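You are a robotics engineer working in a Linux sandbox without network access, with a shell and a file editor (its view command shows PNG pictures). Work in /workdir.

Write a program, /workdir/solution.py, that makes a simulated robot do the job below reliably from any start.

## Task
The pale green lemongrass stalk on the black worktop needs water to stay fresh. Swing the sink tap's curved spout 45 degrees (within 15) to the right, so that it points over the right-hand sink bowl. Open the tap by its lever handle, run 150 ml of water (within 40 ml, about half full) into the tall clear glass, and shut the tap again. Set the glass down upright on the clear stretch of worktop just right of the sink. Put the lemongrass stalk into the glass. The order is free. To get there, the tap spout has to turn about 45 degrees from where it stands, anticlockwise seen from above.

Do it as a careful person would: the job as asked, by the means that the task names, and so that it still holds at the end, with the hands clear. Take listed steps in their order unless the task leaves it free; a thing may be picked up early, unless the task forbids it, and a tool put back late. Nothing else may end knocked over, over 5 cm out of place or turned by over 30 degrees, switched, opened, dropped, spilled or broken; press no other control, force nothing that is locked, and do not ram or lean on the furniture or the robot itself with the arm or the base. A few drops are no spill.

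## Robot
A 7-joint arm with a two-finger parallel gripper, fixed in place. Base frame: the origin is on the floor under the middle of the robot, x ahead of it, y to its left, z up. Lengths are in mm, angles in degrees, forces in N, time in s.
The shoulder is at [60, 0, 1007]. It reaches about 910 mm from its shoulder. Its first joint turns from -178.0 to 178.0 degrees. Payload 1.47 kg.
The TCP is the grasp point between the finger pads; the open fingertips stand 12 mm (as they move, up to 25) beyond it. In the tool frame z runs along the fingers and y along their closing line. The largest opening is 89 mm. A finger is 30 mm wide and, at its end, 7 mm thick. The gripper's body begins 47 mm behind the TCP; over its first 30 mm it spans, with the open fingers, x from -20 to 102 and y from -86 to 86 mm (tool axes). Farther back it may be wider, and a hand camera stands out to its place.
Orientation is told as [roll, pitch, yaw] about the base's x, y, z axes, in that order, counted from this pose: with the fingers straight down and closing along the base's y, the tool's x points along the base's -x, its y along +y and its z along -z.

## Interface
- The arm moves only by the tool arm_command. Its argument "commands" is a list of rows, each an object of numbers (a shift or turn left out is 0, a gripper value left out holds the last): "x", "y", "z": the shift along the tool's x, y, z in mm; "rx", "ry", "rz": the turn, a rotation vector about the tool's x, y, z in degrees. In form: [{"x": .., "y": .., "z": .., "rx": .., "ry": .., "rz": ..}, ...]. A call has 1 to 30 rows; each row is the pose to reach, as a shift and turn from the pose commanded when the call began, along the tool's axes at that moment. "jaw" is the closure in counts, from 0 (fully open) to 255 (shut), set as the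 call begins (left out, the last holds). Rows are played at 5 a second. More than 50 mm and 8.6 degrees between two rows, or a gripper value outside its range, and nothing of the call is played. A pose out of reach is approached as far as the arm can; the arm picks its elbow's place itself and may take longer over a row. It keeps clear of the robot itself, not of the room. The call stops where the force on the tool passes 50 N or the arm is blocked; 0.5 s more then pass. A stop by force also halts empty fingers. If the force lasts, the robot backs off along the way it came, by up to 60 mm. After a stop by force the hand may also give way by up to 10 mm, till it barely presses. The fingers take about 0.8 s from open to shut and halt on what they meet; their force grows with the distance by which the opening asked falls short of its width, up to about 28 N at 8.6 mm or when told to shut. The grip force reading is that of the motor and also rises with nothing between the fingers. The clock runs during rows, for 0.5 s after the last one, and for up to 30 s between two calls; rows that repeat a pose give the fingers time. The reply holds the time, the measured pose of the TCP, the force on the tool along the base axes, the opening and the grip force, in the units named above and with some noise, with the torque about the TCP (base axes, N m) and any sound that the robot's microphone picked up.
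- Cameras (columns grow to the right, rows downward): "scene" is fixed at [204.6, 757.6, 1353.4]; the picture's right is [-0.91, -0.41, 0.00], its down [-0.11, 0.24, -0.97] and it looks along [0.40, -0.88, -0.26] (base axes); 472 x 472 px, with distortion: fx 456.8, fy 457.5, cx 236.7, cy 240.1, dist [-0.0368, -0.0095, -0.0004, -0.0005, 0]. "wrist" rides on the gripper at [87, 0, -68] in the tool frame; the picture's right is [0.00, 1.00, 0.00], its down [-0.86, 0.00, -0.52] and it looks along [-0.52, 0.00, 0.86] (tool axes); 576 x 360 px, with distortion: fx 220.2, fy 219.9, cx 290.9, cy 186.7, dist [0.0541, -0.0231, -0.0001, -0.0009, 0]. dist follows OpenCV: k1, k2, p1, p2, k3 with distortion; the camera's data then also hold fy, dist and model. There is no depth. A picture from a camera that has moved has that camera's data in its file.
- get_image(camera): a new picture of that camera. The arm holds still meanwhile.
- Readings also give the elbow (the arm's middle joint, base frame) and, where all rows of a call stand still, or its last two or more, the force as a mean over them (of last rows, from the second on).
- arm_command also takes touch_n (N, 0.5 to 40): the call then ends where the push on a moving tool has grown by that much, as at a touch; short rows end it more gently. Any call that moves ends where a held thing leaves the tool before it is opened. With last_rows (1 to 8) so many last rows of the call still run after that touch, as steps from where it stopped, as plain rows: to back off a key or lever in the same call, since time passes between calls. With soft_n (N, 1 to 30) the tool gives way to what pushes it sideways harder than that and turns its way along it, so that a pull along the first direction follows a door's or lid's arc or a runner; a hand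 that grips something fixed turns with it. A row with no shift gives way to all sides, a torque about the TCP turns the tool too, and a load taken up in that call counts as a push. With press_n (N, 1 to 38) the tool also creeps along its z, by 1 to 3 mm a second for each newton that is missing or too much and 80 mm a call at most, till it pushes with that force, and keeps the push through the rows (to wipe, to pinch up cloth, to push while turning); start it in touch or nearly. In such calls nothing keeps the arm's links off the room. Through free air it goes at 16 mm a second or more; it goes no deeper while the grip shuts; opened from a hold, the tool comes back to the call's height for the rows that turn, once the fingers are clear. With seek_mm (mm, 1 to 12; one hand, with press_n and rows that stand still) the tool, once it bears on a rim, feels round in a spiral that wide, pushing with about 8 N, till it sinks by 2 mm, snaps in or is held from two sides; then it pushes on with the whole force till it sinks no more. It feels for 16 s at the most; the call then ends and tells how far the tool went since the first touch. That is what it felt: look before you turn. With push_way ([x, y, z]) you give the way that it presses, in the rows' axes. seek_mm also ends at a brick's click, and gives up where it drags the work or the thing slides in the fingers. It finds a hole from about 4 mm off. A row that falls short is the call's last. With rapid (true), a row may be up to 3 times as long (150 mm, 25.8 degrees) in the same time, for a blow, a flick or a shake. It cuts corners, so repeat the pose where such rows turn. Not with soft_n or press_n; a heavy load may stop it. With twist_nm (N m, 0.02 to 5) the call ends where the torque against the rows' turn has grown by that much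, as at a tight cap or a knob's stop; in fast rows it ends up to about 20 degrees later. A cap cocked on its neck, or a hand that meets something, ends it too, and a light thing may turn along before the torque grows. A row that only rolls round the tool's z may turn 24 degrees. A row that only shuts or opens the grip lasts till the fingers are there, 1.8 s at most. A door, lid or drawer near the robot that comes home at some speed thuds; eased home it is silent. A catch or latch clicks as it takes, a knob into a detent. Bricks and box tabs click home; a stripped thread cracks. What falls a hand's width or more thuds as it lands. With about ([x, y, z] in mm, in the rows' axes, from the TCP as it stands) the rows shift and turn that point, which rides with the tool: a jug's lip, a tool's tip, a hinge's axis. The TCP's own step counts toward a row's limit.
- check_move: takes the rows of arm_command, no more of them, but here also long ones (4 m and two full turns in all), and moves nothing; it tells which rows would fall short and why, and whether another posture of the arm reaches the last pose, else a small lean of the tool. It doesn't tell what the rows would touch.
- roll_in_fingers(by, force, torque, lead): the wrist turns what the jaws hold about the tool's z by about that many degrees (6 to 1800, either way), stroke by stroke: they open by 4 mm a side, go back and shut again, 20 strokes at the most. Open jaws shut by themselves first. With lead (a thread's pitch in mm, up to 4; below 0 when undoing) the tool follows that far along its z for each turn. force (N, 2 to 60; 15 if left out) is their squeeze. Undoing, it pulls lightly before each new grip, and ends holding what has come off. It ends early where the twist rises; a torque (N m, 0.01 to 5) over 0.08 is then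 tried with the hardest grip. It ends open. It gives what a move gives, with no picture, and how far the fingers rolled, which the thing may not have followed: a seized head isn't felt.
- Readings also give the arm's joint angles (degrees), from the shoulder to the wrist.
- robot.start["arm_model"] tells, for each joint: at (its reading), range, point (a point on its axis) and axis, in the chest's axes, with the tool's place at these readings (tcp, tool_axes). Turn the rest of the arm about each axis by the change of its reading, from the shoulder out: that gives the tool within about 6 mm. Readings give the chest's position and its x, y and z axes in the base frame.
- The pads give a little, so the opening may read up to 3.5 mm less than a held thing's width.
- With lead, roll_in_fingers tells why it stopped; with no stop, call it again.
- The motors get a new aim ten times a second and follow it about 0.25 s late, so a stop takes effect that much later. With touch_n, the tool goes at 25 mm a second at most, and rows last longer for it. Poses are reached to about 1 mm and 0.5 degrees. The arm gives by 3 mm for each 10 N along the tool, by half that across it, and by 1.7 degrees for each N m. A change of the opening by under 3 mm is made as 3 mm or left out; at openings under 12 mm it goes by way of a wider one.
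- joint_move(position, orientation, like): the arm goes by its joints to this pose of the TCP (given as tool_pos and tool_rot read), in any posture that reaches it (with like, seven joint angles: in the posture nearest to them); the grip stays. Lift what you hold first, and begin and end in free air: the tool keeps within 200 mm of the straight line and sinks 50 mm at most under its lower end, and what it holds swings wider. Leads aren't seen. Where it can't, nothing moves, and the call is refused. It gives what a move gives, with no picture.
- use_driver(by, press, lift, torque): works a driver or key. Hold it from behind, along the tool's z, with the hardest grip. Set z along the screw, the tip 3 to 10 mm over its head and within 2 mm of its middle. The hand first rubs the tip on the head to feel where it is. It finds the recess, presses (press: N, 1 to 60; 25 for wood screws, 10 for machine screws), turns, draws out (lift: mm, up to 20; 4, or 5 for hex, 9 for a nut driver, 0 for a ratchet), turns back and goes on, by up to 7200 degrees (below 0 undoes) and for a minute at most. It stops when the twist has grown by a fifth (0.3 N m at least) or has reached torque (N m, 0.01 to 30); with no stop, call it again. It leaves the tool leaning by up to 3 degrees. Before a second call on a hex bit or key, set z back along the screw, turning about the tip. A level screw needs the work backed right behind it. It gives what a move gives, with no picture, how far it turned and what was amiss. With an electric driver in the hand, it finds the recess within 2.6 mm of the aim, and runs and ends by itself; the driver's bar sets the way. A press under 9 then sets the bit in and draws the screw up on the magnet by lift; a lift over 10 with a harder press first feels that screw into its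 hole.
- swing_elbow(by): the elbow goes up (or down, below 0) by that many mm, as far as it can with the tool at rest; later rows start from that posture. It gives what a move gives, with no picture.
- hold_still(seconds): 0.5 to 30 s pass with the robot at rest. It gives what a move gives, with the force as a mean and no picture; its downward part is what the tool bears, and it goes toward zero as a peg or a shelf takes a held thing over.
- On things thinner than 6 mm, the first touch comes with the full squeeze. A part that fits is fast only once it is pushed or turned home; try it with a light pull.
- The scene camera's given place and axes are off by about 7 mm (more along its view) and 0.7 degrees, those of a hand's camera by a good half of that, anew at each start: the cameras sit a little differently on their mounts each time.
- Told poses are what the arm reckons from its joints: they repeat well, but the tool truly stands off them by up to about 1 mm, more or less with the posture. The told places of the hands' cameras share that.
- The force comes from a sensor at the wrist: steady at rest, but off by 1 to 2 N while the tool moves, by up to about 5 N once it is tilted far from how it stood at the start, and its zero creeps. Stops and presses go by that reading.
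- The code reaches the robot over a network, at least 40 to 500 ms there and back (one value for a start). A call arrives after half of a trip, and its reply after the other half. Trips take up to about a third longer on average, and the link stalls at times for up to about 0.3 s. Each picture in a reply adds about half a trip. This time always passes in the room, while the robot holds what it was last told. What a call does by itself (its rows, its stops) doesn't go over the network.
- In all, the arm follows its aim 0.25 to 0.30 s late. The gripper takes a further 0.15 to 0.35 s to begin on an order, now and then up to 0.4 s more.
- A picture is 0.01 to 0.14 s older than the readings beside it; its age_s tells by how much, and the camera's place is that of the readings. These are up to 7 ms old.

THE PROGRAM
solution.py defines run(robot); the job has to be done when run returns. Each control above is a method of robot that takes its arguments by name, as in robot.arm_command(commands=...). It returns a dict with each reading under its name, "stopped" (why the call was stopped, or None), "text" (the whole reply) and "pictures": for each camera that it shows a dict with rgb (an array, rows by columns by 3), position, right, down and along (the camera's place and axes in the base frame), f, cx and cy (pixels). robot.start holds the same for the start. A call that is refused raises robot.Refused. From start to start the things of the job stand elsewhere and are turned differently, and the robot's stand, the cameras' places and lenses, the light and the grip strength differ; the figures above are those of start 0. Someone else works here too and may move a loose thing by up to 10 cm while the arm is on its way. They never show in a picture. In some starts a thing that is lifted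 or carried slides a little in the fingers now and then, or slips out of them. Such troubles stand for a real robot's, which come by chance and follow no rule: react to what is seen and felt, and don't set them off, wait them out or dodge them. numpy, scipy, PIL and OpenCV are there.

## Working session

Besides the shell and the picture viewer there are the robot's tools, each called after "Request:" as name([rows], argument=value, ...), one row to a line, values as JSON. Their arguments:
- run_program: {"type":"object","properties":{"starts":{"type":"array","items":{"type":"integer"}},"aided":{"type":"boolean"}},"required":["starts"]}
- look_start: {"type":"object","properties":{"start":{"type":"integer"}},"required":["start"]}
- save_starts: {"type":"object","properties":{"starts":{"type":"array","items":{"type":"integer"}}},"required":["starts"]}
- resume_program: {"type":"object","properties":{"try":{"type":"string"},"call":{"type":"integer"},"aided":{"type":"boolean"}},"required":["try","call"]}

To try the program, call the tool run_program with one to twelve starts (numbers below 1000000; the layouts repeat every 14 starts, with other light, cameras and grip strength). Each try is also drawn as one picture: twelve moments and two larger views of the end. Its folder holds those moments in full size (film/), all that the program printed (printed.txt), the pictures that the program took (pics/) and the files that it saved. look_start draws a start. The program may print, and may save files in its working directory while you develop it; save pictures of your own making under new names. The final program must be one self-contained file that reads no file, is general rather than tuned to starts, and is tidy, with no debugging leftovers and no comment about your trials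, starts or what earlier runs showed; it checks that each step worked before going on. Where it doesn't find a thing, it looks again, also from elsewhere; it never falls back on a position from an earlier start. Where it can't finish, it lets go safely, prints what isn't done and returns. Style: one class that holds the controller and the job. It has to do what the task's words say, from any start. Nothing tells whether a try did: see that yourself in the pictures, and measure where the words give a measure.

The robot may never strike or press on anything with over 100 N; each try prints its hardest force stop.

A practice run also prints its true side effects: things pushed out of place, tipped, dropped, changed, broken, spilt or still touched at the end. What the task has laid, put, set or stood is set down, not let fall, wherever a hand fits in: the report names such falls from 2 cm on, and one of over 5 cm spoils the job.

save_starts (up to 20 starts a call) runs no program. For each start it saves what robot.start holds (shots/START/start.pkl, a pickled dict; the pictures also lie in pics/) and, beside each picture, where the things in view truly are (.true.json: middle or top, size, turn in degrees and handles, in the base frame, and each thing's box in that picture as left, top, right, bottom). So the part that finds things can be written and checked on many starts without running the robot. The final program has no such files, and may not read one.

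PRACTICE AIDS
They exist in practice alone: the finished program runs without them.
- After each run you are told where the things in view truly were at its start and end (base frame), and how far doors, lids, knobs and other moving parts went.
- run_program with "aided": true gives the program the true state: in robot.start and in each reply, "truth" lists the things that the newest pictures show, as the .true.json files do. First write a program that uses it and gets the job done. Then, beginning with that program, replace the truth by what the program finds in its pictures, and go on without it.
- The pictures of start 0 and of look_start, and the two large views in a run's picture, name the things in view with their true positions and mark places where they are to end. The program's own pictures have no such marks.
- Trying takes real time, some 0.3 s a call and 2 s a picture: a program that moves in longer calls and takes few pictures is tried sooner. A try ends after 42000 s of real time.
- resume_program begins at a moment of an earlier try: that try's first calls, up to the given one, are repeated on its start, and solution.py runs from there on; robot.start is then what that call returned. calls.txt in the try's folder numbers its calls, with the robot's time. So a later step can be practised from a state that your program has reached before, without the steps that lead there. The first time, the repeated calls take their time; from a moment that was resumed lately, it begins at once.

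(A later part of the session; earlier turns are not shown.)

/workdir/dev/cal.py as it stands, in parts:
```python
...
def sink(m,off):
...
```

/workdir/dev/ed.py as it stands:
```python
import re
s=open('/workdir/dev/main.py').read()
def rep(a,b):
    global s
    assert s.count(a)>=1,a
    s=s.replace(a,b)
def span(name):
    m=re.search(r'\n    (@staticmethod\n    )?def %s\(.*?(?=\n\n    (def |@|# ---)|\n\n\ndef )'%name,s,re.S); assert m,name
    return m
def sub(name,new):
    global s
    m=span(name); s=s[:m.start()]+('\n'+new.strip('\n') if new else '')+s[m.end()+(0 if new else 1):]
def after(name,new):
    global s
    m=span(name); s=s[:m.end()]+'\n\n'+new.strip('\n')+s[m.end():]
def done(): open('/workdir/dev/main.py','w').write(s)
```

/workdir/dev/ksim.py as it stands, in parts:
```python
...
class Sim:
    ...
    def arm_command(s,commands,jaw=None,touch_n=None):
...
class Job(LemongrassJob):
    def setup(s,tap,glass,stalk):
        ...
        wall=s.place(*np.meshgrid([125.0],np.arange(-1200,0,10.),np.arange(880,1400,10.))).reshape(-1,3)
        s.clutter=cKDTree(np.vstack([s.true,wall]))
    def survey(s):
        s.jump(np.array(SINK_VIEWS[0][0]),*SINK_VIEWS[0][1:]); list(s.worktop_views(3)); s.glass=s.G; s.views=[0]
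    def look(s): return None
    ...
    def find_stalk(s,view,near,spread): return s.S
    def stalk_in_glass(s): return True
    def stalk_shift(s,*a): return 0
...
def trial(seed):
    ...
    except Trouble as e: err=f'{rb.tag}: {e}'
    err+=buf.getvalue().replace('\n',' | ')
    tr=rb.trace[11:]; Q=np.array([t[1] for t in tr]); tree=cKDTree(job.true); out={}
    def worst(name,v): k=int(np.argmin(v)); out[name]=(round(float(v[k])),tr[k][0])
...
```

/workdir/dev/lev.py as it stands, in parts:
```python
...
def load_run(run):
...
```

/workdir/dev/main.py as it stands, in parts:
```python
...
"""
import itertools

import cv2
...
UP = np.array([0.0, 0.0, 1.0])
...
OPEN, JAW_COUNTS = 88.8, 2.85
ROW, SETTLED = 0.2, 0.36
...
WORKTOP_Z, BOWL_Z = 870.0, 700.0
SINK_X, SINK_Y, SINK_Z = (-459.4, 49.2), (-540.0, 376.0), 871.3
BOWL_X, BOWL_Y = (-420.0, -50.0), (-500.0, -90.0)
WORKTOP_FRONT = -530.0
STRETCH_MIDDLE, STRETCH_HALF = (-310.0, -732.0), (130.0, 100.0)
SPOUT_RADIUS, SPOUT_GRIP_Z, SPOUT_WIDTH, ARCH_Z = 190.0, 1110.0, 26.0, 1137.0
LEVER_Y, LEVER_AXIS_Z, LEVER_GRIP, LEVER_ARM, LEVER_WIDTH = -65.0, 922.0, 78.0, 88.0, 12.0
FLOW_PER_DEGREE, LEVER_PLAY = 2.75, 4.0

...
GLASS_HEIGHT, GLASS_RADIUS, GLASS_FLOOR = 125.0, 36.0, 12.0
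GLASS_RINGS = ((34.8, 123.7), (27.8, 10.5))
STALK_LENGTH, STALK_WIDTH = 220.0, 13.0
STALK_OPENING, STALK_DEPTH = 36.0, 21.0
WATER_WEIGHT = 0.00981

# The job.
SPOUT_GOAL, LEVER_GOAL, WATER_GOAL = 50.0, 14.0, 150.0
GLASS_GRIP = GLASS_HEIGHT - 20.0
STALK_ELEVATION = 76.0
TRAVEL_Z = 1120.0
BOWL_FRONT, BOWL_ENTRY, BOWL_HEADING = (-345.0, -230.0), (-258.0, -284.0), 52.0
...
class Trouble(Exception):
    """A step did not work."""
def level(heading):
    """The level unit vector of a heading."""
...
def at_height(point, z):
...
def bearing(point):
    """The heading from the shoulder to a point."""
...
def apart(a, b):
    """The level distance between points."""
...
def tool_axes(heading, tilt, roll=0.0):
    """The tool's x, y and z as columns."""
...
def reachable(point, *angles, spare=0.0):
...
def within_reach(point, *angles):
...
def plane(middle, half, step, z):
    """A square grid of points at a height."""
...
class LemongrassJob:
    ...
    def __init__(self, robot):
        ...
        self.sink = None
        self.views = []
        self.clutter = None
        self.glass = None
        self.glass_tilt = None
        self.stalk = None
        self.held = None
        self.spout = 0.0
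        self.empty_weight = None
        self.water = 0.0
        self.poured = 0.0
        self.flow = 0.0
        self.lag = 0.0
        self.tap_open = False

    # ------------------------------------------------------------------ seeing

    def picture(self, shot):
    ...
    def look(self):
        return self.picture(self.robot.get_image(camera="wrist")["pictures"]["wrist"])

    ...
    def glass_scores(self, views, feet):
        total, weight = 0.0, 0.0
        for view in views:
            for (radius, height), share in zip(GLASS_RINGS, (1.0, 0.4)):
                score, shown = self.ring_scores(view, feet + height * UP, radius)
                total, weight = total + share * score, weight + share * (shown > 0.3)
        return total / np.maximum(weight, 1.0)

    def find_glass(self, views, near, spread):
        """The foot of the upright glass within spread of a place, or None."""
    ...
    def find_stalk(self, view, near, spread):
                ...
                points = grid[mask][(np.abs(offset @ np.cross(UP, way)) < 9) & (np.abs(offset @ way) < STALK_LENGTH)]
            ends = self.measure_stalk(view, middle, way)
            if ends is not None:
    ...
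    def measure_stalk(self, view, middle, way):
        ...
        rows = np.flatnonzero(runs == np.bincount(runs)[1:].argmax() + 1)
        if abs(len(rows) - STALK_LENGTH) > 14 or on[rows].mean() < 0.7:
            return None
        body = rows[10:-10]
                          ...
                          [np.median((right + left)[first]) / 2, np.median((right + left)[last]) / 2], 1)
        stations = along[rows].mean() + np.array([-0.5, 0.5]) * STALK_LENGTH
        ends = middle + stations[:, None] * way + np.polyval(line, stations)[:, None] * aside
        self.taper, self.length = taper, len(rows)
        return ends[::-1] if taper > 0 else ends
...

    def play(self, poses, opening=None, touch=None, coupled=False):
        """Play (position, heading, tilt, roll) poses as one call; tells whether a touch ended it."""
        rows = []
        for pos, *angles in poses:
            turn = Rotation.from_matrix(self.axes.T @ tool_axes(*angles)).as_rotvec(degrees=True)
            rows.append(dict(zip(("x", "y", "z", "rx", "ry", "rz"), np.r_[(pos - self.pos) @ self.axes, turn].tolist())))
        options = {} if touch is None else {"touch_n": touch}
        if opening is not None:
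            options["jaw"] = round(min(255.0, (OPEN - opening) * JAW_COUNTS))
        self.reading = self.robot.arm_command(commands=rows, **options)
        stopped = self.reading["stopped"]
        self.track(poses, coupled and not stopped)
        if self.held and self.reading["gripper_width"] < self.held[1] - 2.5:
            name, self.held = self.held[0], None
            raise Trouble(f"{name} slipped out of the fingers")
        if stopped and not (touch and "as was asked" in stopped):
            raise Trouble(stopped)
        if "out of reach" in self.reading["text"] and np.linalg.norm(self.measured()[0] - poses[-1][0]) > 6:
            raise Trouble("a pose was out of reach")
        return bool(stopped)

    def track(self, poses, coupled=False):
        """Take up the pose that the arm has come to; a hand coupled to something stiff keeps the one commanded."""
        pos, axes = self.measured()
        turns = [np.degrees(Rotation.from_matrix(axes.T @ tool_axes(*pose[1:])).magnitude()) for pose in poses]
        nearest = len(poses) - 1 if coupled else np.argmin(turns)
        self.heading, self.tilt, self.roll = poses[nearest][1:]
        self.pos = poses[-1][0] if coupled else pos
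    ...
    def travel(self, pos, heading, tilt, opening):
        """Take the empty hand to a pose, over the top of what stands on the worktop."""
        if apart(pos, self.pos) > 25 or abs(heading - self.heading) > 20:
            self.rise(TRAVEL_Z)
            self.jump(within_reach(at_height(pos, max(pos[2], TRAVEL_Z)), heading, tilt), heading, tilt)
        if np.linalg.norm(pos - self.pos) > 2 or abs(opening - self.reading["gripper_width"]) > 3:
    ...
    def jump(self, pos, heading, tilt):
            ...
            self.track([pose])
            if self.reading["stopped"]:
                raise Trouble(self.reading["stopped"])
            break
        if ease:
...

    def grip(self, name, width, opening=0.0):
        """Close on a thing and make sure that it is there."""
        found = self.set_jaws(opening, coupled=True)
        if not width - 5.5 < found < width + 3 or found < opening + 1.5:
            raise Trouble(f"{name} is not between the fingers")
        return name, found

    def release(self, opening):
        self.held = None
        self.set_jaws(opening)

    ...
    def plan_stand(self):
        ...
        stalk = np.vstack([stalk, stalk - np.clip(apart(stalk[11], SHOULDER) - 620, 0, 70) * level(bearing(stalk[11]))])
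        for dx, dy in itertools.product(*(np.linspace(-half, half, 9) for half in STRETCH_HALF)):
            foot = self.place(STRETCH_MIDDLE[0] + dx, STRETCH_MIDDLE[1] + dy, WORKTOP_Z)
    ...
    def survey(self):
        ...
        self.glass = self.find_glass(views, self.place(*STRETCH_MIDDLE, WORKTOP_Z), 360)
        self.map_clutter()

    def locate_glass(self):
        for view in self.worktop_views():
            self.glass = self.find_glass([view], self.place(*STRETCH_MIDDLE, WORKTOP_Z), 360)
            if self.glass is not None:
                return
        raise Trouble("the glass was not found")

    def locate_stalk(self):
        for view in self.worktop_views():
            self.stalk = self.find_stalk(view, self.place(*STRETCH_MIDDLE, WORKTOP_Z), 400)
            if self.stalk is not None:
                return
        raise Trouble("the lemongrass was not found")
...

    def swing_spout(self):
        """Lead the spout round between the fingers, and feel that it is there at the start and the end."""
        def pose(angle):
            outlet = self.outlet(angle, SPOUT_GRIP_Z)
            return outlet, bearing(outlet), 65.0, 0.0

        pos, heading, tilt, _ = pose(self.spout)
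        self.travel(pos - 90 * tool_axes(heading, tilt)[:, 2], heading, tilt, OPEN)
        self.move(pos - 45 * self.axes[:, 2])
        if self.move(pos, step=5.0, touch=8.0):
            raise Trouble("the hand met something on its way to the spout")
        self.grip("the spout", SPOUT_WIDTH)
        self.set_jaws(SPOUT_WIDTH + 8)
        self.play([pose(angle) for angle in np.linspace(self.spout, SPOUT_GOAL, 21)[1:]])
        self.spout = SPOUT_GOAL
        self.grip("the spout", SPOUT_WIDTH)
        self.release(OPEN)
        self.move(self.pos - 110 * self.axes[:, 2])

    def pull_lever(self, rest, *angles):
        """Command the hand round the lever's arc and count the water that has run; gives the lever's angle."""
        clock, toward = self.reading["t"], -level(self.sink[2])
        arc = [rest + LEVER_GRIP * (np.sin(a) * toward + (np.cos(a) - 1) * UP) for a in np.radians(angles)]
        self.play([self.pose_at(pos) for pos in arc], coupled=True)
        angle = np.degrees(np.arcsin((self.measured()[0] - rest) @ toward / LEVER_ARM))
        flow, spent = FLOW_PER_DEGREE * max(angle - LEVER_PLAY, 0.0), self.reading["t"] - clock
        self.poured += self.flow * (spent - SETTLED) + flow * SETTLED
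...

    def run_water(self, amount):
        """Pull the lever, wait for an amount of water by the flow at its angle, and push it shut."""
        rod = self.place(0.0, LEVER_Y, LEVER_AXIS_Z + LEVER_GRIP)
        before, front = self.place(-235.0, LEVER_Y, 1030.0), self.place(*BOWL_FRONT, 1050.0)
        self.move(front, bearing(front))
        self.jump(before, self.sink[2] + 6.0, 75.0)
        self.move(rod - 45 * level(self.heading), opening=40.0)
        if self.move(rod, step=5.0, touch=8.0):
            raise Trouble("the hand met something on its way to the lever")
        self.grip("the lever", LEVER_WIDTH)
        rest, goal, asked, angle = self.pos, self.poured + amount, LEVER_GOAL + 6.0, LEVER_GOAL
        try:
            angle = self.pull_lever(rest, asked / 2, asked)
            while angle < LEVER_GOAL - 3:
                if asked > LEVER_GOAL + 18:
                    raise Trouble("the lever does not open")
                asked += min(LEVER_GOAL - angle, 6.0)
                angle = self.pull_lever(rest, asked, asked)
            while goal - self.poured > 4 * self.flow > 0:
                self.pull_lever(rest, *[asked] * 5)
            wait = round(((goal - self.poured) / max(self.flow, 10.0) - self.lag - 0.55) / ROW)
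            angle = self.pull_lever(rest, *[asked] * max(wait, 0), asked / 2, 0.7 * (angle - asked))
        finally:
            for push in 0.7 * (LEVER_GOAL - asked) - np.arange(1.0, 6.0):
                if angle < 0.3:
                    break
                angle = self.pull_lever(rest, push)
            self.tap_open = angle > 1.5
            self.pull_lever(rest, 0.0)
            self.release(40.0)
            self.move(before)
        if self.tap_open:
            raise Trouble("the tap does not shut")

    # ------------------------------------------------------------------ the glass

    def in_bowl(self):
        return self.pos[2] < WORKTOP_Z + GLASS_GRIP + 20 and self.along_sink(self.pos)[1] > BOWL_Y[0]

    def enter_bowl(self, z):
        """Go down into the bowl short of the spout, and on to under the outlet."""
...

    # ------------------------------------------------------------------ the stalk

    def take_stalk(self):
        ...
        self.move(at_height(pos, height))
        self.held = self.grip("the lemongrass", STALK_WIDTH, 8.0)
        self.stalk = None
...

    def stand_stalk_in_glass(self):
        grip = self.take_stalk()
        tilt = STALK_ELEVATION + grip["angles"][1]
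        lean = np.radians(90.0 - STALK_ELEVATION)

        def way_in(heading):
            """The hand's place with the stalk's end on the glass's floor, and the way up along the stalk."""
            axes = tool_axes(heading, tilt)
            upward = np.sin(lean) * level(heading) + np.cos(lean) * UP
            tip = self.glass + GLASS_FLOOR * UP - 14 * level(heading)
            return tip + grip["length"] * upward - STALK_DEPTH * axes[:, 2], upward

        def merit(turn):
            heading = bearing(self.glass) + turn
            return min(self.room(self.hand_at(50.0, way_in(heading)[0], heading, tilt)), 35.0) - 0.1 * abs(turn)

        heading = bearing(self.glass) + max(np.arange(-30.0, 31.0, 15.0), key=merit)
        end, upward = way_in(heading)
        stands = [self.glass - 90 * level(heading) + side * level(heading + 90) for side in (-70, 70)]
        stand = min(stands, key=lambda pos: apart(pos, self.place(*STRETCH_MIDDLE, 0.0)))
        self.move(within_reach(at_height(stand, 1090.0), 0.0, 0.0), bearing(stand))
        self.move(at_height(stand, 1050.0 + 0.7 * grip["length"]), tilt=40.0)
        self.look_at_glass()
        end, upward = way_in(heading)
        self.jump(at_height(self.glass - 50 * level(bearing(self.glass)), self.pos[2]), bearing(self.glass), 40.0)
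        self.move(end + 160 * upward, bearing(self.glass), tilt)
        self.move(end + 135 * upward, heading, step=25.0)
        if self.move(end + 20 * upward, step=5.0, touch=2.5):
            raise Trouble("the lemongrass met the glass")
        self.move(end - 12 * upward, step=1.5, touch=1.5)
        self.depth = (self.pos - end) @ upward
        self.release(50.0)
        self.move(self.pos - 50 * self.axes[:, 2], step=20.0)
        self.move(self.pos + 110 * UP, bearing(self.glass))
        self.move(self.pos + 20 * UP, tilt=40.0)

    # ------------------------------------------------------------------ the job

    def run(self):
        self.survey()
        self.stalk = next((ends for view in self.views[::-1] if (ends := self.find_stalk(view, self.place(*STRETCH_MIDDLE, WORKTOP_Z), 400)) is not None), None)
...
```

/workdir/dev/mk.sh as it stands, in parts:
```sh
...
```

View /workdir/tmp/m.png

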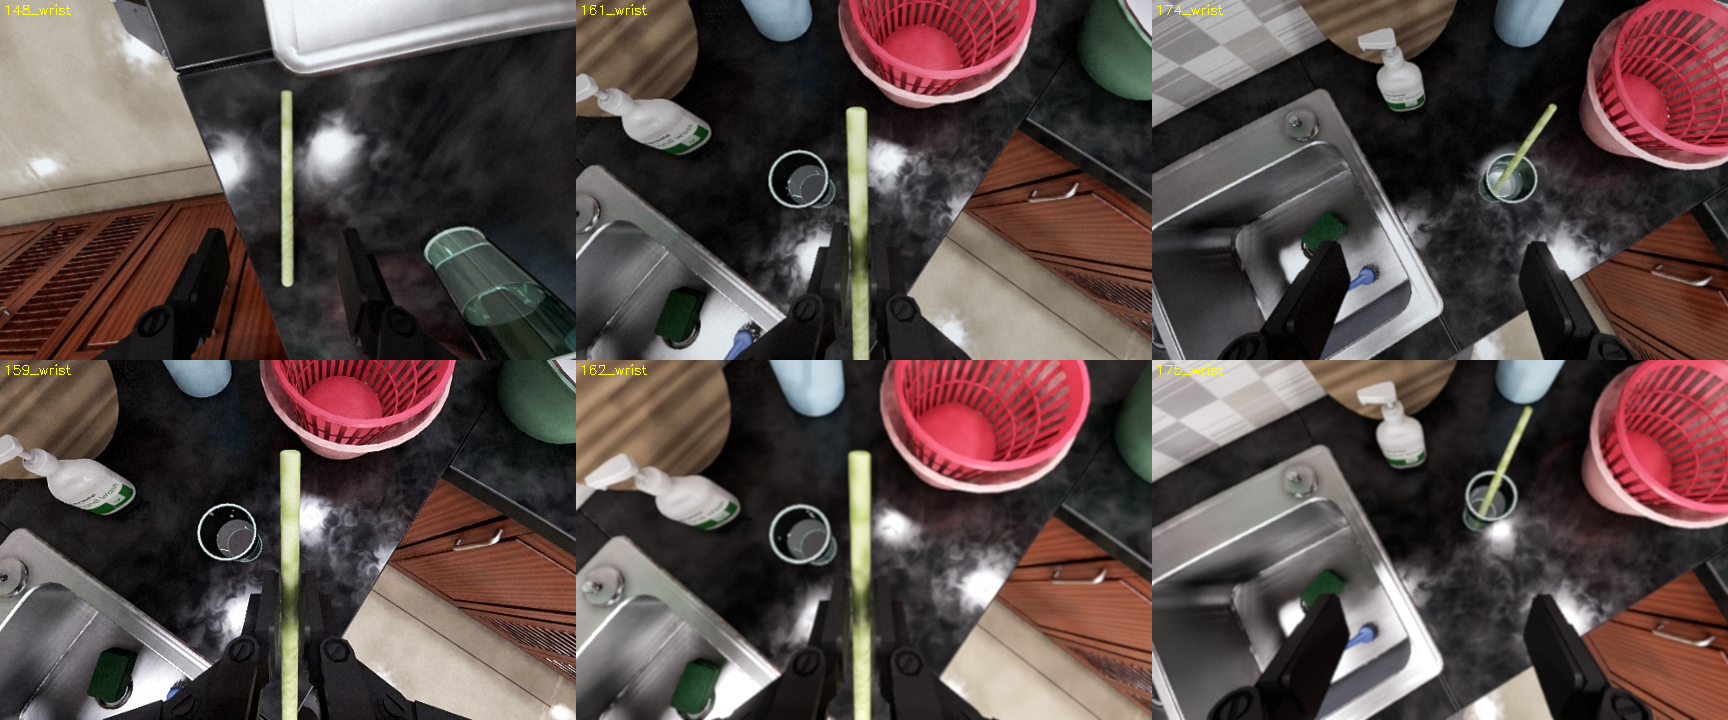

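```bash
cd /workdir && cp dev/main.py dev/main_v1.py && cat > tmp/e1.py <<'E'
exec(open('dev/ed.py').read())
rep('FLOW_PER_DEGREE, LEVER_PLAY = 2.75, 4.0','FLOW_PER_DEGREE, LEVER_PLAY = 2.0, 3.0')
rep('GLASS_RINGS = ((34.8, 123.7), (27.8, 10.5))\n','GLASS_RINGS = ((34.8, 123.7), (27.8, 10.5))\nWALL_HEIGHTS = np.arange(GLASS_FLOOR, GLASS_HEIGHT - 5)\nWALL_RADII = np.interp(WALL_HEIGHTS, (GLASS_FLOOR, GLASS_HEIGHT), (26.5, 33.7))\n')
rep('WATER_WEIGHT = 0.00981\n','')
rep('SPOUT_GOAL, LEVER_GOAL, WATER_GOAL = 50.0, 14.0, 150.0','SPOUT_GOAL, LEVER_GOAL, WATER_GOAL, WATER_LEAST = 50.0, 14.0, 150.0, 120.0\nGLASS, STALK = "the glass", "the lemongrass"\nTRIES = 6')
rep('STRETCH_MIDDLE, STRETCH_HALF = (-310.0, -732.0), (130.0, 100.0)','STRETCH_MIDDLE, STRETCH_HALF = (-310.0, -732.0), (140.0, 110.0)')
rep('''        self.empty_weight = None
        self.water = 0.0
''','''        self.dry_wall = None
        self.water = 0.0
''')
rep('''        self.tap_open = False

''','''        self.tap_open = False
        self.stalk_stands = False

''')
rep('''        self.views = []
''','''        self.view = None
        self.views = []
''')
rep('''        return self.picture(self.robot.get_image(camera="wrist")["pictures"]["wrist"])''','''        self.view = self.picture(self.robot.get_image(camera="wrist")["pictures"]["wrist"])
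        return self.view''')
rep('''        self.glass_tilt = None
''','''        self.glass_tilt = 30.0
''')
rep('''        if abs(len(rows) - STALK_LENGTH) > 14 or on[rows].mean() < 0.7:
''','''        tips, camera = along[rows[[0, -1]]], view["origin"] - middle
        tips = tips + np.array([0.5, -0.5]) * STALK_WIDTH * np.abs(tips - camera @ way) / camera[2]
        if abs(np.ptp(tips) - STALK_LENGTH) > 14 or on[rows].mean() < 0.7:
''')
rep('stations = along[rows].mean() +','stations = tips.mean() +')
rep('self.taper, self.length = taper, len(rows)','self.taper, self.length = taper, np.ptp(tips)')
after('find_glass','''
    def wall_tint(self, view):
        """How green the glass's inner wall shows from above, at each height."""
        side = np.degrees(np.arctan2(*(self.glass - view["origin"])[1::-1]))
        wall = WALL_HEIGHTS[:, None, None] * UP + WALL_RADII[:, None, None] * level(side + np.linspace(-75, 75, 61))
        red, green, blue = np.moveaxis(self.colours(view, self.glass + wall)[0], -1, 0)
        return ((green - (red + blue) / 2) / (green + 15)).mean(1)

    def water_seen(self, view):
        """The ml in the glass: the water greys the wall out up to its level."""
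        greyed = np.cumsum(self.dry_wall - self.wall_tint(view) - 0.025)
        depth = greyed.argmax() if greyed.max() > 0 else 0
        return float(np.pi * (WALL_RADII[:depth] ** 2).sum() / 1000)
''')
after('measure_stalk','''
    def stalk_in_glass(self, view):
        """Whether a picture shows the stalk leaning from the glass's floor against its rim, on any side."""
        sides = level(np.arange(0.0, 360.0, 4.0))[:, None]
        shares = np.linspace(0.6, 1.6, 30)[:, None]
        best = 0.0
        for start in (-20.0, -10.0, 0.0):
            foot, rim = start * sides + GLASS_FLOOR * UP, 27.0 * sides + GLASS_HEIGHT * UP
            rgb, shown = self.colours(view, self.glass + foot + shares * (rim - foot))
            best = max(best, (self.stalk_coloured(rgb) & shown).mean(1).max())
        self.stood = best
        return best > 0.7
''')
sub('play','''
    def play(self, poses, opening=None, touch=None, coupled=False):
        """Play (position, heading, tilt, roll) poses as one call; tells whether a touch ended it."""
        rows = []
        for pos, *angles in poses:
            turn = Rotation.from_matrix(self.axes.T @ tool_axes(*angles)).as_rotvec(degrees=True)
            rows.append(dict(zip(("x", "y", "z", "rx", "ry", "rz"), np.r_[(pos - self.pos) @ self.axes, turn].tolist())))
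        options = {} if touch is None else {"touch_n": touch}
        if opening is not None:
            options["jaw"] = round(min(255.0, (OPEN - opening) * JAW_COUNTS))
        self.reading = self.robot.arm_command(commands=rows, **options)
        self.track(poses, coupled and not self.reading["stopped"])
        touched = self.check_reply(touch)
        if "out of reach" in self.reading["text"] and np.linalg.norm(self.measured()[0] - poses[-1][0]) > 6:
            raise Trouble("a pose was out of reach")
        return touched

    def check_reply(self, touch=None):
        """Make sure that what is held is still there and that nothing but a wanted touch stopped the arm."""
        stopped = self.reading["stopped"]
        if self.held and self.reading["gripper_width"] < 0.75 * self.held_width:
            name, self.held = self.held, None
            raise Trouble(f"{name} slipped out of the fingers")
        if stopped and not (touch and "as was asked" in stopped):
            raise Trouble(stopped)
        return bool(stopped)
''')
rep('''        self.held = None
        self.spout = 0.0''','''        self.held = None
        self.held_width = 0.0
        self.spout = 0.0''')
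rep('''            if self.reading["stopped"]:
                raise Trouble(self.reading["stopped"])
            break''','''            self.check_reply()
            break''')
sub('grip','''
    def grip(self, name, width, opening=0.0):
        """Close on a thing and make sure that it is there."""
        before = self.reading["gripper_width"]
        self.held_width = self.set_jaws(opening, coupled=True)
        if not max(0.75 * width, opening + 1.5) < self.held_width < width + 4:
            self.set_jaws(before)
            raise Trouble(f"{name} is not between the fingers")
        return name
''')
sub('weigh','')
rep('''        if apart(pos, self.pos) > 25 or abs(heading - self.heading) > 20:
            self.rise(TRAVEL_Z)''','''        if apart(pos, self.pos) > 25 or abs(heading - self.heading) > 20:
            self.leave_bowl()
            self.rise(TRAVEL_Z)''')
rep('np.linspace(-half, half, 9) for half in STRETCH_HALF','np.linspace(10 - half, half - 10, 9) for half in STRETCH_HALF')
sub('locate_glass','''
    def locate_glass(self):
        """Look for the glass on the worktop and in the bowl."""
        for count, view in enumerate(self.worktop_views()):
            self.glass = self.find_glass([view], self.place(*STRETCH_MIDDLE, WORKTOP_Z), 360)
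            if self.glass is None and count == 1 and self.spout:
                self.enter_bowl(self.place(*BOWL_ENTRY, 890.0))
                self.glass = self.find_glass([self.look()], self.place(np.mean(BOWL_X), np.mean(BOWL_Y), BOWL_Z), 180)
            if self.glass is not None:
                return
        raise Trouble("the glass was not found")
''')
rep('''        self.map_clutter()

''','''        for view in views:
            if self.stalk is None:
                self.stalk = self.find_stalk(view, self.place(*STRETCH_MIDDLE, WORKTOP_Z), 400)
        self.map_clutter()

''')
sub('swing_spout','''
    def swing_spout(self):
        """Lead the spout round between the fingers, and feel that it is there at the start and the end."""
        def pose(angle):
            outlet = self.outlet(angle, SPOUT_GRIP_Z)
            return outlet, bearing(outlet), 65.0, 0.0

        pos, heading, tilt, _ = pose(self.spout)
        self.travel(pos - 90 * tool_axes(heading, tilt)[:, 2], heading, tilt, OPEN)
        self.move(pos - 45 * self.axes[:, 2])
        try:
            if self.move(pos, step=5.0, touch=8.0):
                raise Trouble("the hand met something on its way to the spout")
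            self.grip("the spout", SPOUT_WIDTH)
            self.set_jaws(SPOUT_WIDTH + 8)
            try:
                self.play([pose(angle) for angle in np.linspace(self.spout, SPOUT_GOAL, 21)[1:]])
            finally:
                x, y = self.along_sink(self.pos)
                self.spout = float(np.degrees(np.arctan2(-y, -x)))
            self.grip("the spout", SPOUT_WIDTH)
            self.spout_swung = True
        finally:
            self.release(OPEN)
            self.move(self.pos - 110 * self.axes[:, 2])
''')
rep('''        self.spout = 0.0
''','''        self.spout = 0.0
        self.spout_swung = False
''')
sub('run_water','''
    def run_water(self, amount):
        """Take hold of the lever, let an amount of water run, and draw the hand back."""
        rod = self.place(0.0, LEVER_Y, LEVER_AXIS_Z + LEVER_GRIP)
        before, front = self.place(-235.0, LEVER_Y, 1030.0), self.place(*BOWL_FRONT, 1050.0)
        self.leave_bowl()
        self.move(front, bearing(front))
        self.jump(before, self.sink[2] + 6.0, 75.0)
        try:
            self.move(rod - 45 * level(self.heading), opening=40.0)
            if self.move(rod, step=5.0, touch=8.0):
                raise Trouble("the hand met something on its way to the lever")
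            self.grip("the lever", LEVER_WIDTH)
            self.work_lever(amount)
        finally:
            self.release(40.0)
            self.move(before)

    def work_lever(self, amount):
        """Pull the held lever, wait for an amount of water by the flow at its angle, and push it shut."""
        rest, goal, asked, angle = self.pos, self.poured + amount, LEVER_GOAL + 6.0, LEVER_GOAL
        self.tap_open = True
        try:
            angle = self.pull_lever(rest, asked / 2, asked)
            while angle < LEVER_GOAL - 3:
                if asked > LEVER_GOAL + 18:
                    raise Trouble("the lever does not open")
                asked += min(LEVER_GOAL - angle, 6.0)
                angle = self.pull_lever(rest, asked, asked)
            while goal - self.poured > 4 * self.flow > 0:
                self.pull_lever(rest, *[asked] * 5)
            wait = round(((goal - self.poured) / max(self.flow, 10.0) - self.lag - 0.55) / ROW)
            angle = self.pull_lever(rest, *[asked] * max(wait, 0), asked / 2, 0.8 * (angle - asked))
        finally:
            for push in 0.8 * (LEVER_GOAL - asked) - np.arange(0.0, 6.0):
                if angle < 0.8:
                    break
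                angle = self.pull_lever(rest, push)
            self.tap_open = angle > 1.5
            self.pull_lever(rest, 0.0)
        if self.tap_open:
            raise Trouble("the tap does not shut")
''')
i=s.index('    def in_bowl(self):'); j=s.index('    # ------------------------------------------------------------------ the stalk')
s=s[:i]+'''    def over_bowl(self, point):
        x, y = self.along_sink(point)
        return BOWL_X[0] < x < BOWL_X[1] and BOWL_Y[0] < y < BOWL_Y[1]

    def hand_in_bowl(self):
        return self.over_bowl(self.pos) and self.pos[2] < 960.0

    def glass_under_outlet(self):
        return self.glass is not None and apart(self.glass, self.outlet(self.spout, BOWL_Z)) < 19

    def glass_on_stretch(self):
        if self.glass is None or self.held == GLASS:
            return False
        return bool((np.abs(np.subtract(self.along_sink(self.glass), STRETCH_MIDDLE)) < STRETCH_HALF).all())

    def enter_bowl(self, pos):
        """Go down into the bowl short of the spout, and on to a place in it."""
        opening = None if self.held else OPEN
        if not self.hand_in_bowl():
            if not self.held:
                if self.along_sink(self.pos)[1] < SINK_Y[0]:
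                    self.rise(TRAVEL_Z)
                front = self.place(*BOWL_FRONT, 1050.0)
                self.jump(front, bearing(front), self.glass_tilt)
            entry = self.place(*BOWL_ENTRY, self.pos[2] if self.held else 1000.0)
            self.move(entry, self.sink[2] + BOWL_HEADING, step=25.0, opening=opening)
            self.move(at_height(entry, 890.0), step=25.0)
        self.move(pos, step=25.0, opening=opening)

    def leave_bowl(self, z=1000.0):
        if self.hand_in_bowl():
            self.move(self.place(*BOWL_ENTRY, 890.0), step=25.0)
            self.move(self.place(*BOWL_ENTRY, z), step=25.0)

    def look_at_glass(self):
        """Look at the glass from above it; gives how far it is from where it was thought to be."""
        known, self.glass = self.glass, self.find_glass([self.look()], self.glass, 130)
        if self.glass is None:
            raise Trouble("the glass is not where it was")
        return apart(known, self.glass)

    def hover_over_glass(self):
        """Bring the open hand over the glass, wherever it stands, till a look shows it right below."""
        if self.glass is None:
            self.locate_glass()
        for _ in range(4):
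            hover = self.glass + (GLASS_GRIP + 70) * UP
            if self.over_bowl(self.glass):
                self.enter_bowl(hover)
            else:
                hold = self.plan_glass_grip(self.glass, [30.0, 40.0, 50.0])
                if hold is None:
                    raise Trouble("the glass is out of reach")
                _, heading, self.glass_tilt = hold
                self.travel(hover, heading, self.glass_tilt, OPEN)
            if self.look_at_glass() < 10:
                return
        raise Trouble("the glass does not stay put")

    def grip_glass(self):
        """From above the glass, go down round its rim and grip it."""
        grip = self.glass + GLASS_GRIP * UP
        self.move(grip + 45 * UP)
        if self.move(grip, step=4.0, touch=4.0):
            raise Trouble("the fingers met the glass's rim")
        self.held = self.grip(GLASS, 2 * GLASS_RADIUS)

    def stand_glass(self, foot):
        """From above a place, lower the glass till it stands, let go, and see that it is there."""
        grip = foot + GLASS_GRIP * UP
        self.move(grip + 30 * UP, step=15.0)
        self.glass = foot
        if not self.move(grip - 15 * UP, step=2.0, touch=2.5):
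            raise Trouble("the glass found nothing to stand on")
        self.release(OPEN)
        self.move(grip + 70 * UP, step=20.0)
        self.look_at_glass()

    def put_glass_under_spout(self):
        """From above the glass, take it and stand it under the outlet."""
        self.grip_glass()
        low = BOWL_Z + GLASS_GRIP + 45
        self.rise(low if self.hand_in_bowl() else self.carrying_height(self.glass, self.heading), step=20.0)
        self.enter_bowl(self.under_outlet(low))
        self.stand_glass(self.under_outlet(BOWL_Z))
        if not self.glass_under_outlet():
            raise Trouble("the glass is not under the outlet")

    def fill_glass(self):
        """Run the water that the glass lacks, and look at its level."""
        self.hover_over_glass()
        if self.poured:
            self.water = self.water_seen(self.view)
        if self.water < WATER_LEAST:
            if not self.glass_under_outlet():
                self.put_glass_under_spout()
            if not self.poured:
                self.dry_wall = self.wall_tint(self.view)
            self.run_water(WATER_GOAL - self.water)
            self.hover_over_glass()
            self.water = self.water_seen(self.view)

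    def set_glass_on_worktop(self):
        """Carry the glass to a place on the clear stretch that the stalk leaves free."""
        if self.stalk is None:
            self.locate_stalk()
        self.hover_over_glass()
        heading, foot = self.plan_stand()
        z = self.carrying_height(foot, heading)
        self.grip_glass()
        if self.hand_in_bowl():
            self.rise(BOWL_Z + GLASS_GRIP + 45, step=15.0)
            self.leave_bowl(z)
        self.rise(z, step=20.0)
        self.move(at_height(foot, z), heading, step=25.0)
        self.stand_glass(foot)

'''+s[j:]
rep('''        self.held = self.grip("the lemongrass", STALK_WIDTH, 8.0)''','''        self.held = self.grip(STALK, STALK_WIDTH, 8.0)''')
i=s.index('    def stand_stalk_in_glass(self):')
s=s[:i]+'''    def stand_stalk_in_glass(self):
        grip = self.take_stalk()
        tilt = STALK_ELEVATION + grip["angles"][1]
        lean = np.radians(90.0 - STALK_ELEVATION)

        def hand_for(heading, height, back=0.0):
            """The hand's place with the stalk's end at a height over the glass's floor, and back from its middle."""
            upward = np.sin(lean) * level(heading) + np.cos(lean) * UP
            tip = self.glass + (GLASS_FLOOR + height) * UP - back * level(heading)
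            return tip + grip["length"] * upward - STALK_DEPTH * tool_axes(heading, tilt)[:, 2]

        def merit(turn):
            heading = bearing(self.glass) + turn
            return min(self.room(self.hand_at(50.0, hand_for(heading, 0.0, 14.0), heading, tilt)), 35.0) - 0.1 * abs(turn)

        stands = [self.glass - 90 * level(bearing(self.glass)) + side * level(bearing(self.glass) + 90) for side in (-70, 70)]
        stand = min(stands, key=lambda pos: apart(pos, self.place(*STRETCH_MIDDLE, 0.0)))
        self.move(within_reach(at_height(stand, 1090.0), 0.0, 0.0), bearing(stand))
        self.move(at_height(stand, 1050.0 + 0.7 * grip["length"]), tilt=40.0)
        self.look_at_glass()
        if not self.glass_on_stretch():
            raise Trouble("the glass is no longer on the clear stretch")
        heading = bearing(self.glass) + max(np.arange(-30.0, 31.0, 15.0), key=merit)
        self.jump(at_height(self.glass - 50 * level(bearing(self.glass)), self.pos[2]), bearing(self.glass), 40.0)
        self.move(hand_for(bearing(self.glass), 160.0), bearing(self.glass), tilt)
        self.move(hand_for(heading, 140.0), heading, step=25.0)
        self.look()
        end = hand_for(heading, 0.0, 14.0)
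        if self.move(hand_for(heading, 25.0, 14.0), step=5.0, touch=2.5):
            raise Trouble("the lemongrass met the glass")
        self.move(end - 12 * UP, step=1.5, touch=1.5)
        self.depth = self.pos[2] - end[2]
        self.release(50.0)
        self.move(self.pos - 50 * self.axes[:, 2], step=20.0)
        self.move(self.pos + 110 * UP, bearing(self.glass))
        self.move(self.pos + 20 * UP, tilt=40.0)
        self.check_stalk()

    def check_stalk(self):
        """See that the stalk stands in the glass."""
        for view in self.worktop_views():
            self.glass = next(foot for foot in (self.find_glass([view], self.glass, 130), self.glass) if foot is not None)
            if self.stalk_in_glass(view):
                self.stalk_stands = True
                return
        raise Trouble("the lemongrass is not to be seen in the glass")

    def lay_stalk_down(self):
        """Lay the held stalk on the freest part of the stretch."""
        def room(spot):
            line = spot + np.outer(np.linspace(-170, 90, 14), level(bearing(spot)))
            inside = min(self.along_sink(line)[0].min() - WORKTOP_FRONT, SINK_Y[0] - self.along_sink(line)[1].max())
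            points = np.vstack([line, self.hand_at(STALK_OPENING, spot + STALK_DEPTH * UP, bearing(spot), 0.0)])
            return min(self.room(points, self.glass), inside + 40) * reachable(spot + 40 * UP, bearing(spot), 0.0)

        spot = max(plane(self.place(*STRETCH_MIDDLE, 0.0), 140, 20.0, WORKTOP_Z + STALK_WIDTH / 2).reshape(-1, 3), key=room)
        self.rise(1200.0 if self.tilt > 20 else 1080.0, step=20.0)
        self.move(self.pos, bearing(self.pos))
        self.move(within_reach(at_height(spot, 1200.0), 0.0, 0.0), bearing(spot), 0.0, 0.0)
        self.move(spot + 70 * UP)
        self.move(spot + 10 * UP, step=2.0, touch=2.0)
        self.release(STALK_OPENING)

    # ------------------------------------------------------------------ the job

    def let_go(self):
        """Put down what is held, and lift the hand into free air."""
        if self.held == GLASS:
            self.rise(self.pos[2] + 30, step=15.0)
            if self.over_bowl(self.pos):
                self.enter_bowl(self.under_outlet(BOWL_Z + GLASS_GRIP + 45))
                self.stand_glass(self.under_outlet(BOWL_Z))
            else:
                heading, foot = self.plan_stand()
                self.move(at_height(foot, self.carrying_height(foot, heading)), heading, step=25.0)
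                self.stand_glass(foot)
        elif self.held == STALK:
            self.lay_stalk_down()
        if self.sink is not None:
            self.rise(BOWL_Z + GLASS_GRIP + 70 if self.hand_in_bowl() else WORKTOP_Z + GLASS_GRIP + 70, step=20.0)

    def steps_left(self):
        """The steps that are still to do, as (what is wanting, the method that does it)."""
        steps = ((self.clutter is not None, "the sink and the worktop are not surveyed", self.survey),
                 (self.spout_swung, "the spout is not swung", self.swing_spout),
                 (self.water >= WATER_LEAST, "the glass is not filled", self.fill_glass),
                 (self.glass_on_stretch() and self.water, "the glass is not set down", self.set_glass_on_worktop),
                 (self.stalk_stands, "the lemongrass is not in the glass", self.stand_stalk_in_glass))
        return [step[1:] for step in steps if not step[0]]

    def attempt(self, step):
        """Run a step; tells whether it went through."""
        try:
            step()
        except (Trouble, self.robot.Refused) as trouble:
            print(f"{step.__name__}: {trouble}")
            return False
        return True

    def run(self):
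        tries = collections.Counter()
        while self.steps_left() and not self.tap_open:
            wanting, step = self.steps_left()[0]
            tries[wanting] += 1
            if tries[wanting] > TRIES:
                break
            if not self.attempt(step) and not any(self.attempt(self.let_go) for _ in range(3)):
                break
        wanting = ["the tap is not shut"] * self.tap_open + [wanting for wanting, _ in self.steps_left()]
        if wanting and self.sink is not None:
            self.attempt(self.leave_bowl)
        print("Not done: " + "; ".join(wanting) if wanting else "Done.")


def run(robot):
    LemongrassJob(robot).run()
'''
rep('import itertools\n','import collections\nimport itertools\n')
done()
E
python3 tmp/e1.py && cat > dev/wrap.py <<'E'


# ---- development wrapper
np.set_printoptions(precision=1, suppress=True, linewidth=200)
class Dev(LemongrassJob):
    def log(self, *a):
        with open("log.txt", "a") as f: print(f"[{self.reading['t']:.1f}]", *a, file=f)
    def truth(self, r):
        self.T = getattr(self, "T", {})
        for t in r.get("truth", []):
            n = t["name"]
            if n == "worktop beside the sink": continue
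            key = [t.get("now"), ] if "now" in t else [t.get("centre"), t.get("yaw"), t.get("tilt")]
            if self.held and {GLASS: "tall glass", STALK: "lemongrass stalk"}[self.held] == n:
                p, A = self.measured(); self.log("   HELD", n, (np.array(t["centre"]) - p) @ A, key[1:], "tool tilt %.1f" % np.degrees(np.arccos(-A[2, 2])))
            elif self.T.get(n, (None, None))[1] != key: self.log("   TRUE", n, *key)
            self.T[n] = (t, key)
    def look(self):
        r = self.robot.get_image(camera="wrist"); self.truth(r)
        self.view = self.picture(r["pictures"]["wrist"]); return self.view
    def check_reply(self, touch=None):
        self.truth(self.reading); return super().check_reply(touch)
    def play(self, poses, opening=None, touch=None, coupled=False):
        try: return super().play(poses, opening, touch, coupled)
        finally:
            r = self.reading; import sys
            f = sys._getframe(1); names = []
            while f and len(names) < 1:
                if f.f_code.co_name not in ("move", "<genexpr>", "travel", "set_jaws", "wrapped"): names.append(f"{f.f_code.co_name}:{f.f_lineno}")
                f = f.f_back
            extra = [l[:300] for l in r["text"].split("\n") if l.split(":")[0] not in ("t","tool_pos","tool_rot","contact_force","ft_torque","gripper_width","grasp_force","joint angles","elbow","chest position","chest axes","mean force","joints allow a turn about the tool's z of")]
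            self.log(names[0], len(poses), np.array(r["tool_pos"]), f"h{self.heading:.0f} t{self.tilt:.0f}", "e%.1f" % np.linalg.norm(r["tool_pos"] - poses[-1][0]), "F", r["contact_force"], "w", r["gripper_width"], r["grasp_force"], "j", np.round(r["joint angles"]).astype(int), extra or "")
    def jump(self, pos, heading, tilt):
        super().jump(pos, heading, tilt); r = self.reading
        self.log("jump", np.array(r["tool_pos"]), f"h{self.heading:.0f} t{self.tilt:.0f}", "e%.1f" % np.linalg.norm(r["tool_pos"] - pos), "j", np.round(r["joint angles"]).astype(int))
    def find_glass(self, views, near, spread):
        g = super().find_glass(views, near, spread); self.log("GLASS", g, "%.2f" % self.score); return g
    def find_stalk(self, view, near, spread):
        e = super().find_stalk(view, near, spread)
        self.log("STALK", None if e is None else (e.mean(0), round(float(np.degrees(np.arctan2(*(e[1] - e[0])[1::-1])))), float(self.taper), round(self.length))); return e
    def stalk_in_glass(self, view):
        r = super().stalk_in_glass(view); self.log("STOOD %.2f" % self.stood); return r
    def pull_lever(self, rest, *a):
        an = super().pull_lever(rest, *a); self.log("LEVER asked %.1f got %.1f poured %.0f lag %.2f" % (a[-1], an, self.poured, self.lag)); return an
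    def water_seen(self, view):
        w = super().water_seen(view); self.log("WATER %.0f" % w); return w
    def set_glass_on_worktop(self):
        super().set_glass_on_worktop()
        st = ndimage.gaussian_filter1d(self.wall_tint(self.view), 2.5, order=1); k = 15 + st[15:].argmax()
        self.top = np.pi * (WALL_RADII[:k] ** 2).sum() / 1000; self.log("WATER on worktop %.0f" % self.top)
    def attempt(self, step):
        self.log("STEP", step.__name__); r = super().attempt(step)
        if not r: self.log("STEP FAILED", step.__name__)
        return r
def run(robot):
    job = Dev(robot); job.truth(robot.start)
    try: job.run()
    except Exception as e:
        import traceback; job.log(traceback.format_exc()); print("FAILED", repr(e))
    print("water %.0f top %.0f poured %.0f depth %.1f" % (job.water, getattr(job, "top", -1), job.poured, getattr(job, "depth", 99)), "t", job.reading["t"])
E
python3 - <<'E'
s=open('/workdir/dev/ksim.py').read()
s=s.replace("s.glass=s.G; s.views=[0]","s.glass=s.G; s.stalk=s.S; s.clutter=s.clut")
s=s.replace("s.clutter=cKDTree(np.vstack([s.true,wall]))","s.clut=cKDTree(np.vstack([s.true,wall]))")
s=s.replace("def stalk_in_glass(s): return True","def stalk_in_glass(s,v): return True\n    def wall_tint(s,v): return 0\n    def water_seen(s,v): return 150.")
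s=s.replace("err+=buf.getvalue().replace('\\n',' | ')","err+=buf.getvalue().replace('Done.\\n','').replace('\\n',' | ')")
open('/workdir/dev/ksim.py','w').write(s)
E
sh dev/mk.sh && time python3 dev/ksim.py 0 40
```

```text
multiprocessing.pool.RemoteTraceback: 
"""
Traceback (most recent call last):
  File "/workdir/dev/ksim.py", line 85, in trial
    with contextlib.redirect_stdout(buf): job.run()
                                          ~~~~~~~^^
  File "<string>", line 1066, in run
TypeError: can't multiply sequence by non-int of type 'numpy.bool'
"""

The above exception was the direct cause of the following exception:

Traceback (most recent call last):
  File "/workdir/dev/ksim.py", line 102, in <module>
    R=Pool().map(trial,range(int(sys.argv[1]),int(sys.argv[2])))
TypeError: can't multiply sequence by non-int of type 'numpy.bool'

real	0m4.600s
user	0m8.499s
sys	0m0.095s
```

```bash
cd /workdir && cat > tmp/e2.py <<'E'
exec(open('dev/ed.py').read())
rep('''        wanting = ["the tap is not shut"] * self.tap_open + [wanting for wanting, _ in self.steps_left()]
''','''        wanting = [name for name, _ in self.steps_left()] + (["the tap is not shut"] if self.tap_open else [])
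''')
done()
E
python3 tmp/e2.py; sh dev/mk.sh && time python3 dev/ksim.py 0 100; python3 - <<'E'
exec(open('dev/lev.py').read().split("\nif __name__")[0])
for i,vs in ((0,(0,116,151,151)),(1,(0,119,150,150)),(2,(0,121,170)),(3,(0,122,167,167))):
    job,V,fs=load_run(f'runs/015_start{i}'); o=[]
    def at(v,z): job.glass=job.find_glass([v],at_height(v['tcp'],z),60); return v
    job.dry_wall=job.wall_tint(at(V[6],700))
    for k,w in zip((6,7,9,10),vs): o.append((w,round(job.water_seen(at(V[k],700 if k<10 else 870)))))
    if i==0:
        for f,w in zip(sorted(glob.glob('runs/017_start0/pics/*wrist.png')),(0,147,276)): o.append((w,round(job.water_seen(at(view(job,f),700)))))
    if i!=2:
        at(V[10],870)
        for k in (10,12,13,14): job.stalk_in_glass(V[k]); o.append(round(job.stood,2))
    for k in (2,3,4,11):
        if k<len(V): e=job.find_stalk(V[k],job.place(*STRETCH_MIDDLE,WORKTOP_Z),400); o.append(None if e is None else (e.mean(0)[:2].round(1).tolist(),round(job.length)))
    print(i,o)
E
grep -h "TRUE lemon" runs/015_start*/log.txt | head -20
```

```text
elbow [(15, 1122, 'pull_lever'), (55, 1122, 'pull_lever'), (93, 1122, 'pull_lever'), (17, 1123, 'pull_lever'), (50, 1123, 'pull_lever')]
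j5 [(14, -79, 'grip_glass'), (21, -79, 'grip_glass'), (23, -79, 'grip_glass'), (27, -79, 'grip_glass'), (37, -79, 'grip_glass')]
j7 [(20, -167, 'Jtake_stalk'), (23, -167, 'take_stalk'), (30, -167, 'take_stalk'), (72, -167, 'take_stalk'), (73, -166, 'Jtake_stalk')]
j6 [(48, -81, 'stand_stalk_in_glass'), (31, -74, 'stand_stalk_in_glass'), (74, -73, 'stand_stalk_in_glass'), (59, -71, 'stand_stalk_in_glass'), (70, -70, 'stand_stalk_in_glass')]
j4 [(48, -162, 'stand_stalk_in_glass'), (79, -160, 'grip_glass'), (12, -159, 'Jrun_water'), (30, -159, 'Jrun_water'), (34, -159, 'Jrun_water')]
clut [(28, 3, 'take_stalk'), (54, 4, 'take_stalk'), (98, 5, 'rise'), (8, 27, 'take_stalk'), (35, 28, 'take_stalk')]
cab [(57, 36, 'Jtake_stalk'), (60, 37, 'Jtake_stalk'), (54, 40, 'Jtake_stalk'), (98, 41, 'Jtake_stalk'), (93, 47, 'Jtake_stalk')]
spout [(0, 16, 'run_water'), (1, 16, 'run_water'), (2, 16, 'run_water'), (3, 16, 'run_water'), (4, 16, 'run_water')]
0 [(0, 0), (116, 116), (151, 146), (151, 161), (0, 0), (147, 152), (276, 271), np.float64(0.03), 0.0, np.float64(1.0), np.float64(1.0), None, None, ([333.7, -393.6], 219), ([334.7, -393.7], 222)]
1 [(0, 0), (119, 107), (150, 138), (150, 152), np.float64(0.07), 0.0, np.float64(1.0), np.float64(1.0), None, None, None, ([355.4, -410.8], 221)]
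2 [(0, 0), (121, 118), (170, 158), None, ([393.2, -468.6], 221), ([392.3, -472.6], 216)]
3 [(0, 0), (122, 118), (167, 161), (167, 173), np.float64(0.07), np.float64(0.07), np.float64(1.0), np.float64(1.0), ([445.6, -543.0], 223), ([445.9, -544.7], 224), ([446.9, -546.4], 219), ([446.3, -543.9], 222)]
[0.0]    TRUE lemongrass stalk [335.0, -392.0, 877.0] 79.0 0
[247.9]    TRUE lemongrass stalk [379.0, -438.0, 1117.0] -54.0 40
[273.1]    TRUE lemongrass stalk [516.0, -482.0, 987.0] -46.0 69
[0.0]    TRUE lemongrass stalk [355.0, -410.0, 877.0] 98.0 0
[253.7]    TRUE lemongrass stalk [382.0, -483.0, 1118.0] -56.0 40
[280.0]    TRUE lemongrass stalk [514.0, -537.0, 987.0] -52.0 68
[0.0]    TRUE lemongrass stalk [393.0, -469.0, 877.0] 66.0 0
[0.0]    TRUE lemongrass stalk [447.0, -543.0, 877.0] 107.0 0
[287.0]    TRUE lemongrass stalk [444.0, -495.0, 1116.0] -52.0 41
[316.5]    TRUE lemongrass stalk [580.0, -538.0, 987.0] -48.0 68
real	0m56.380s
user	1m48.579s
sys	0m0.157s
```

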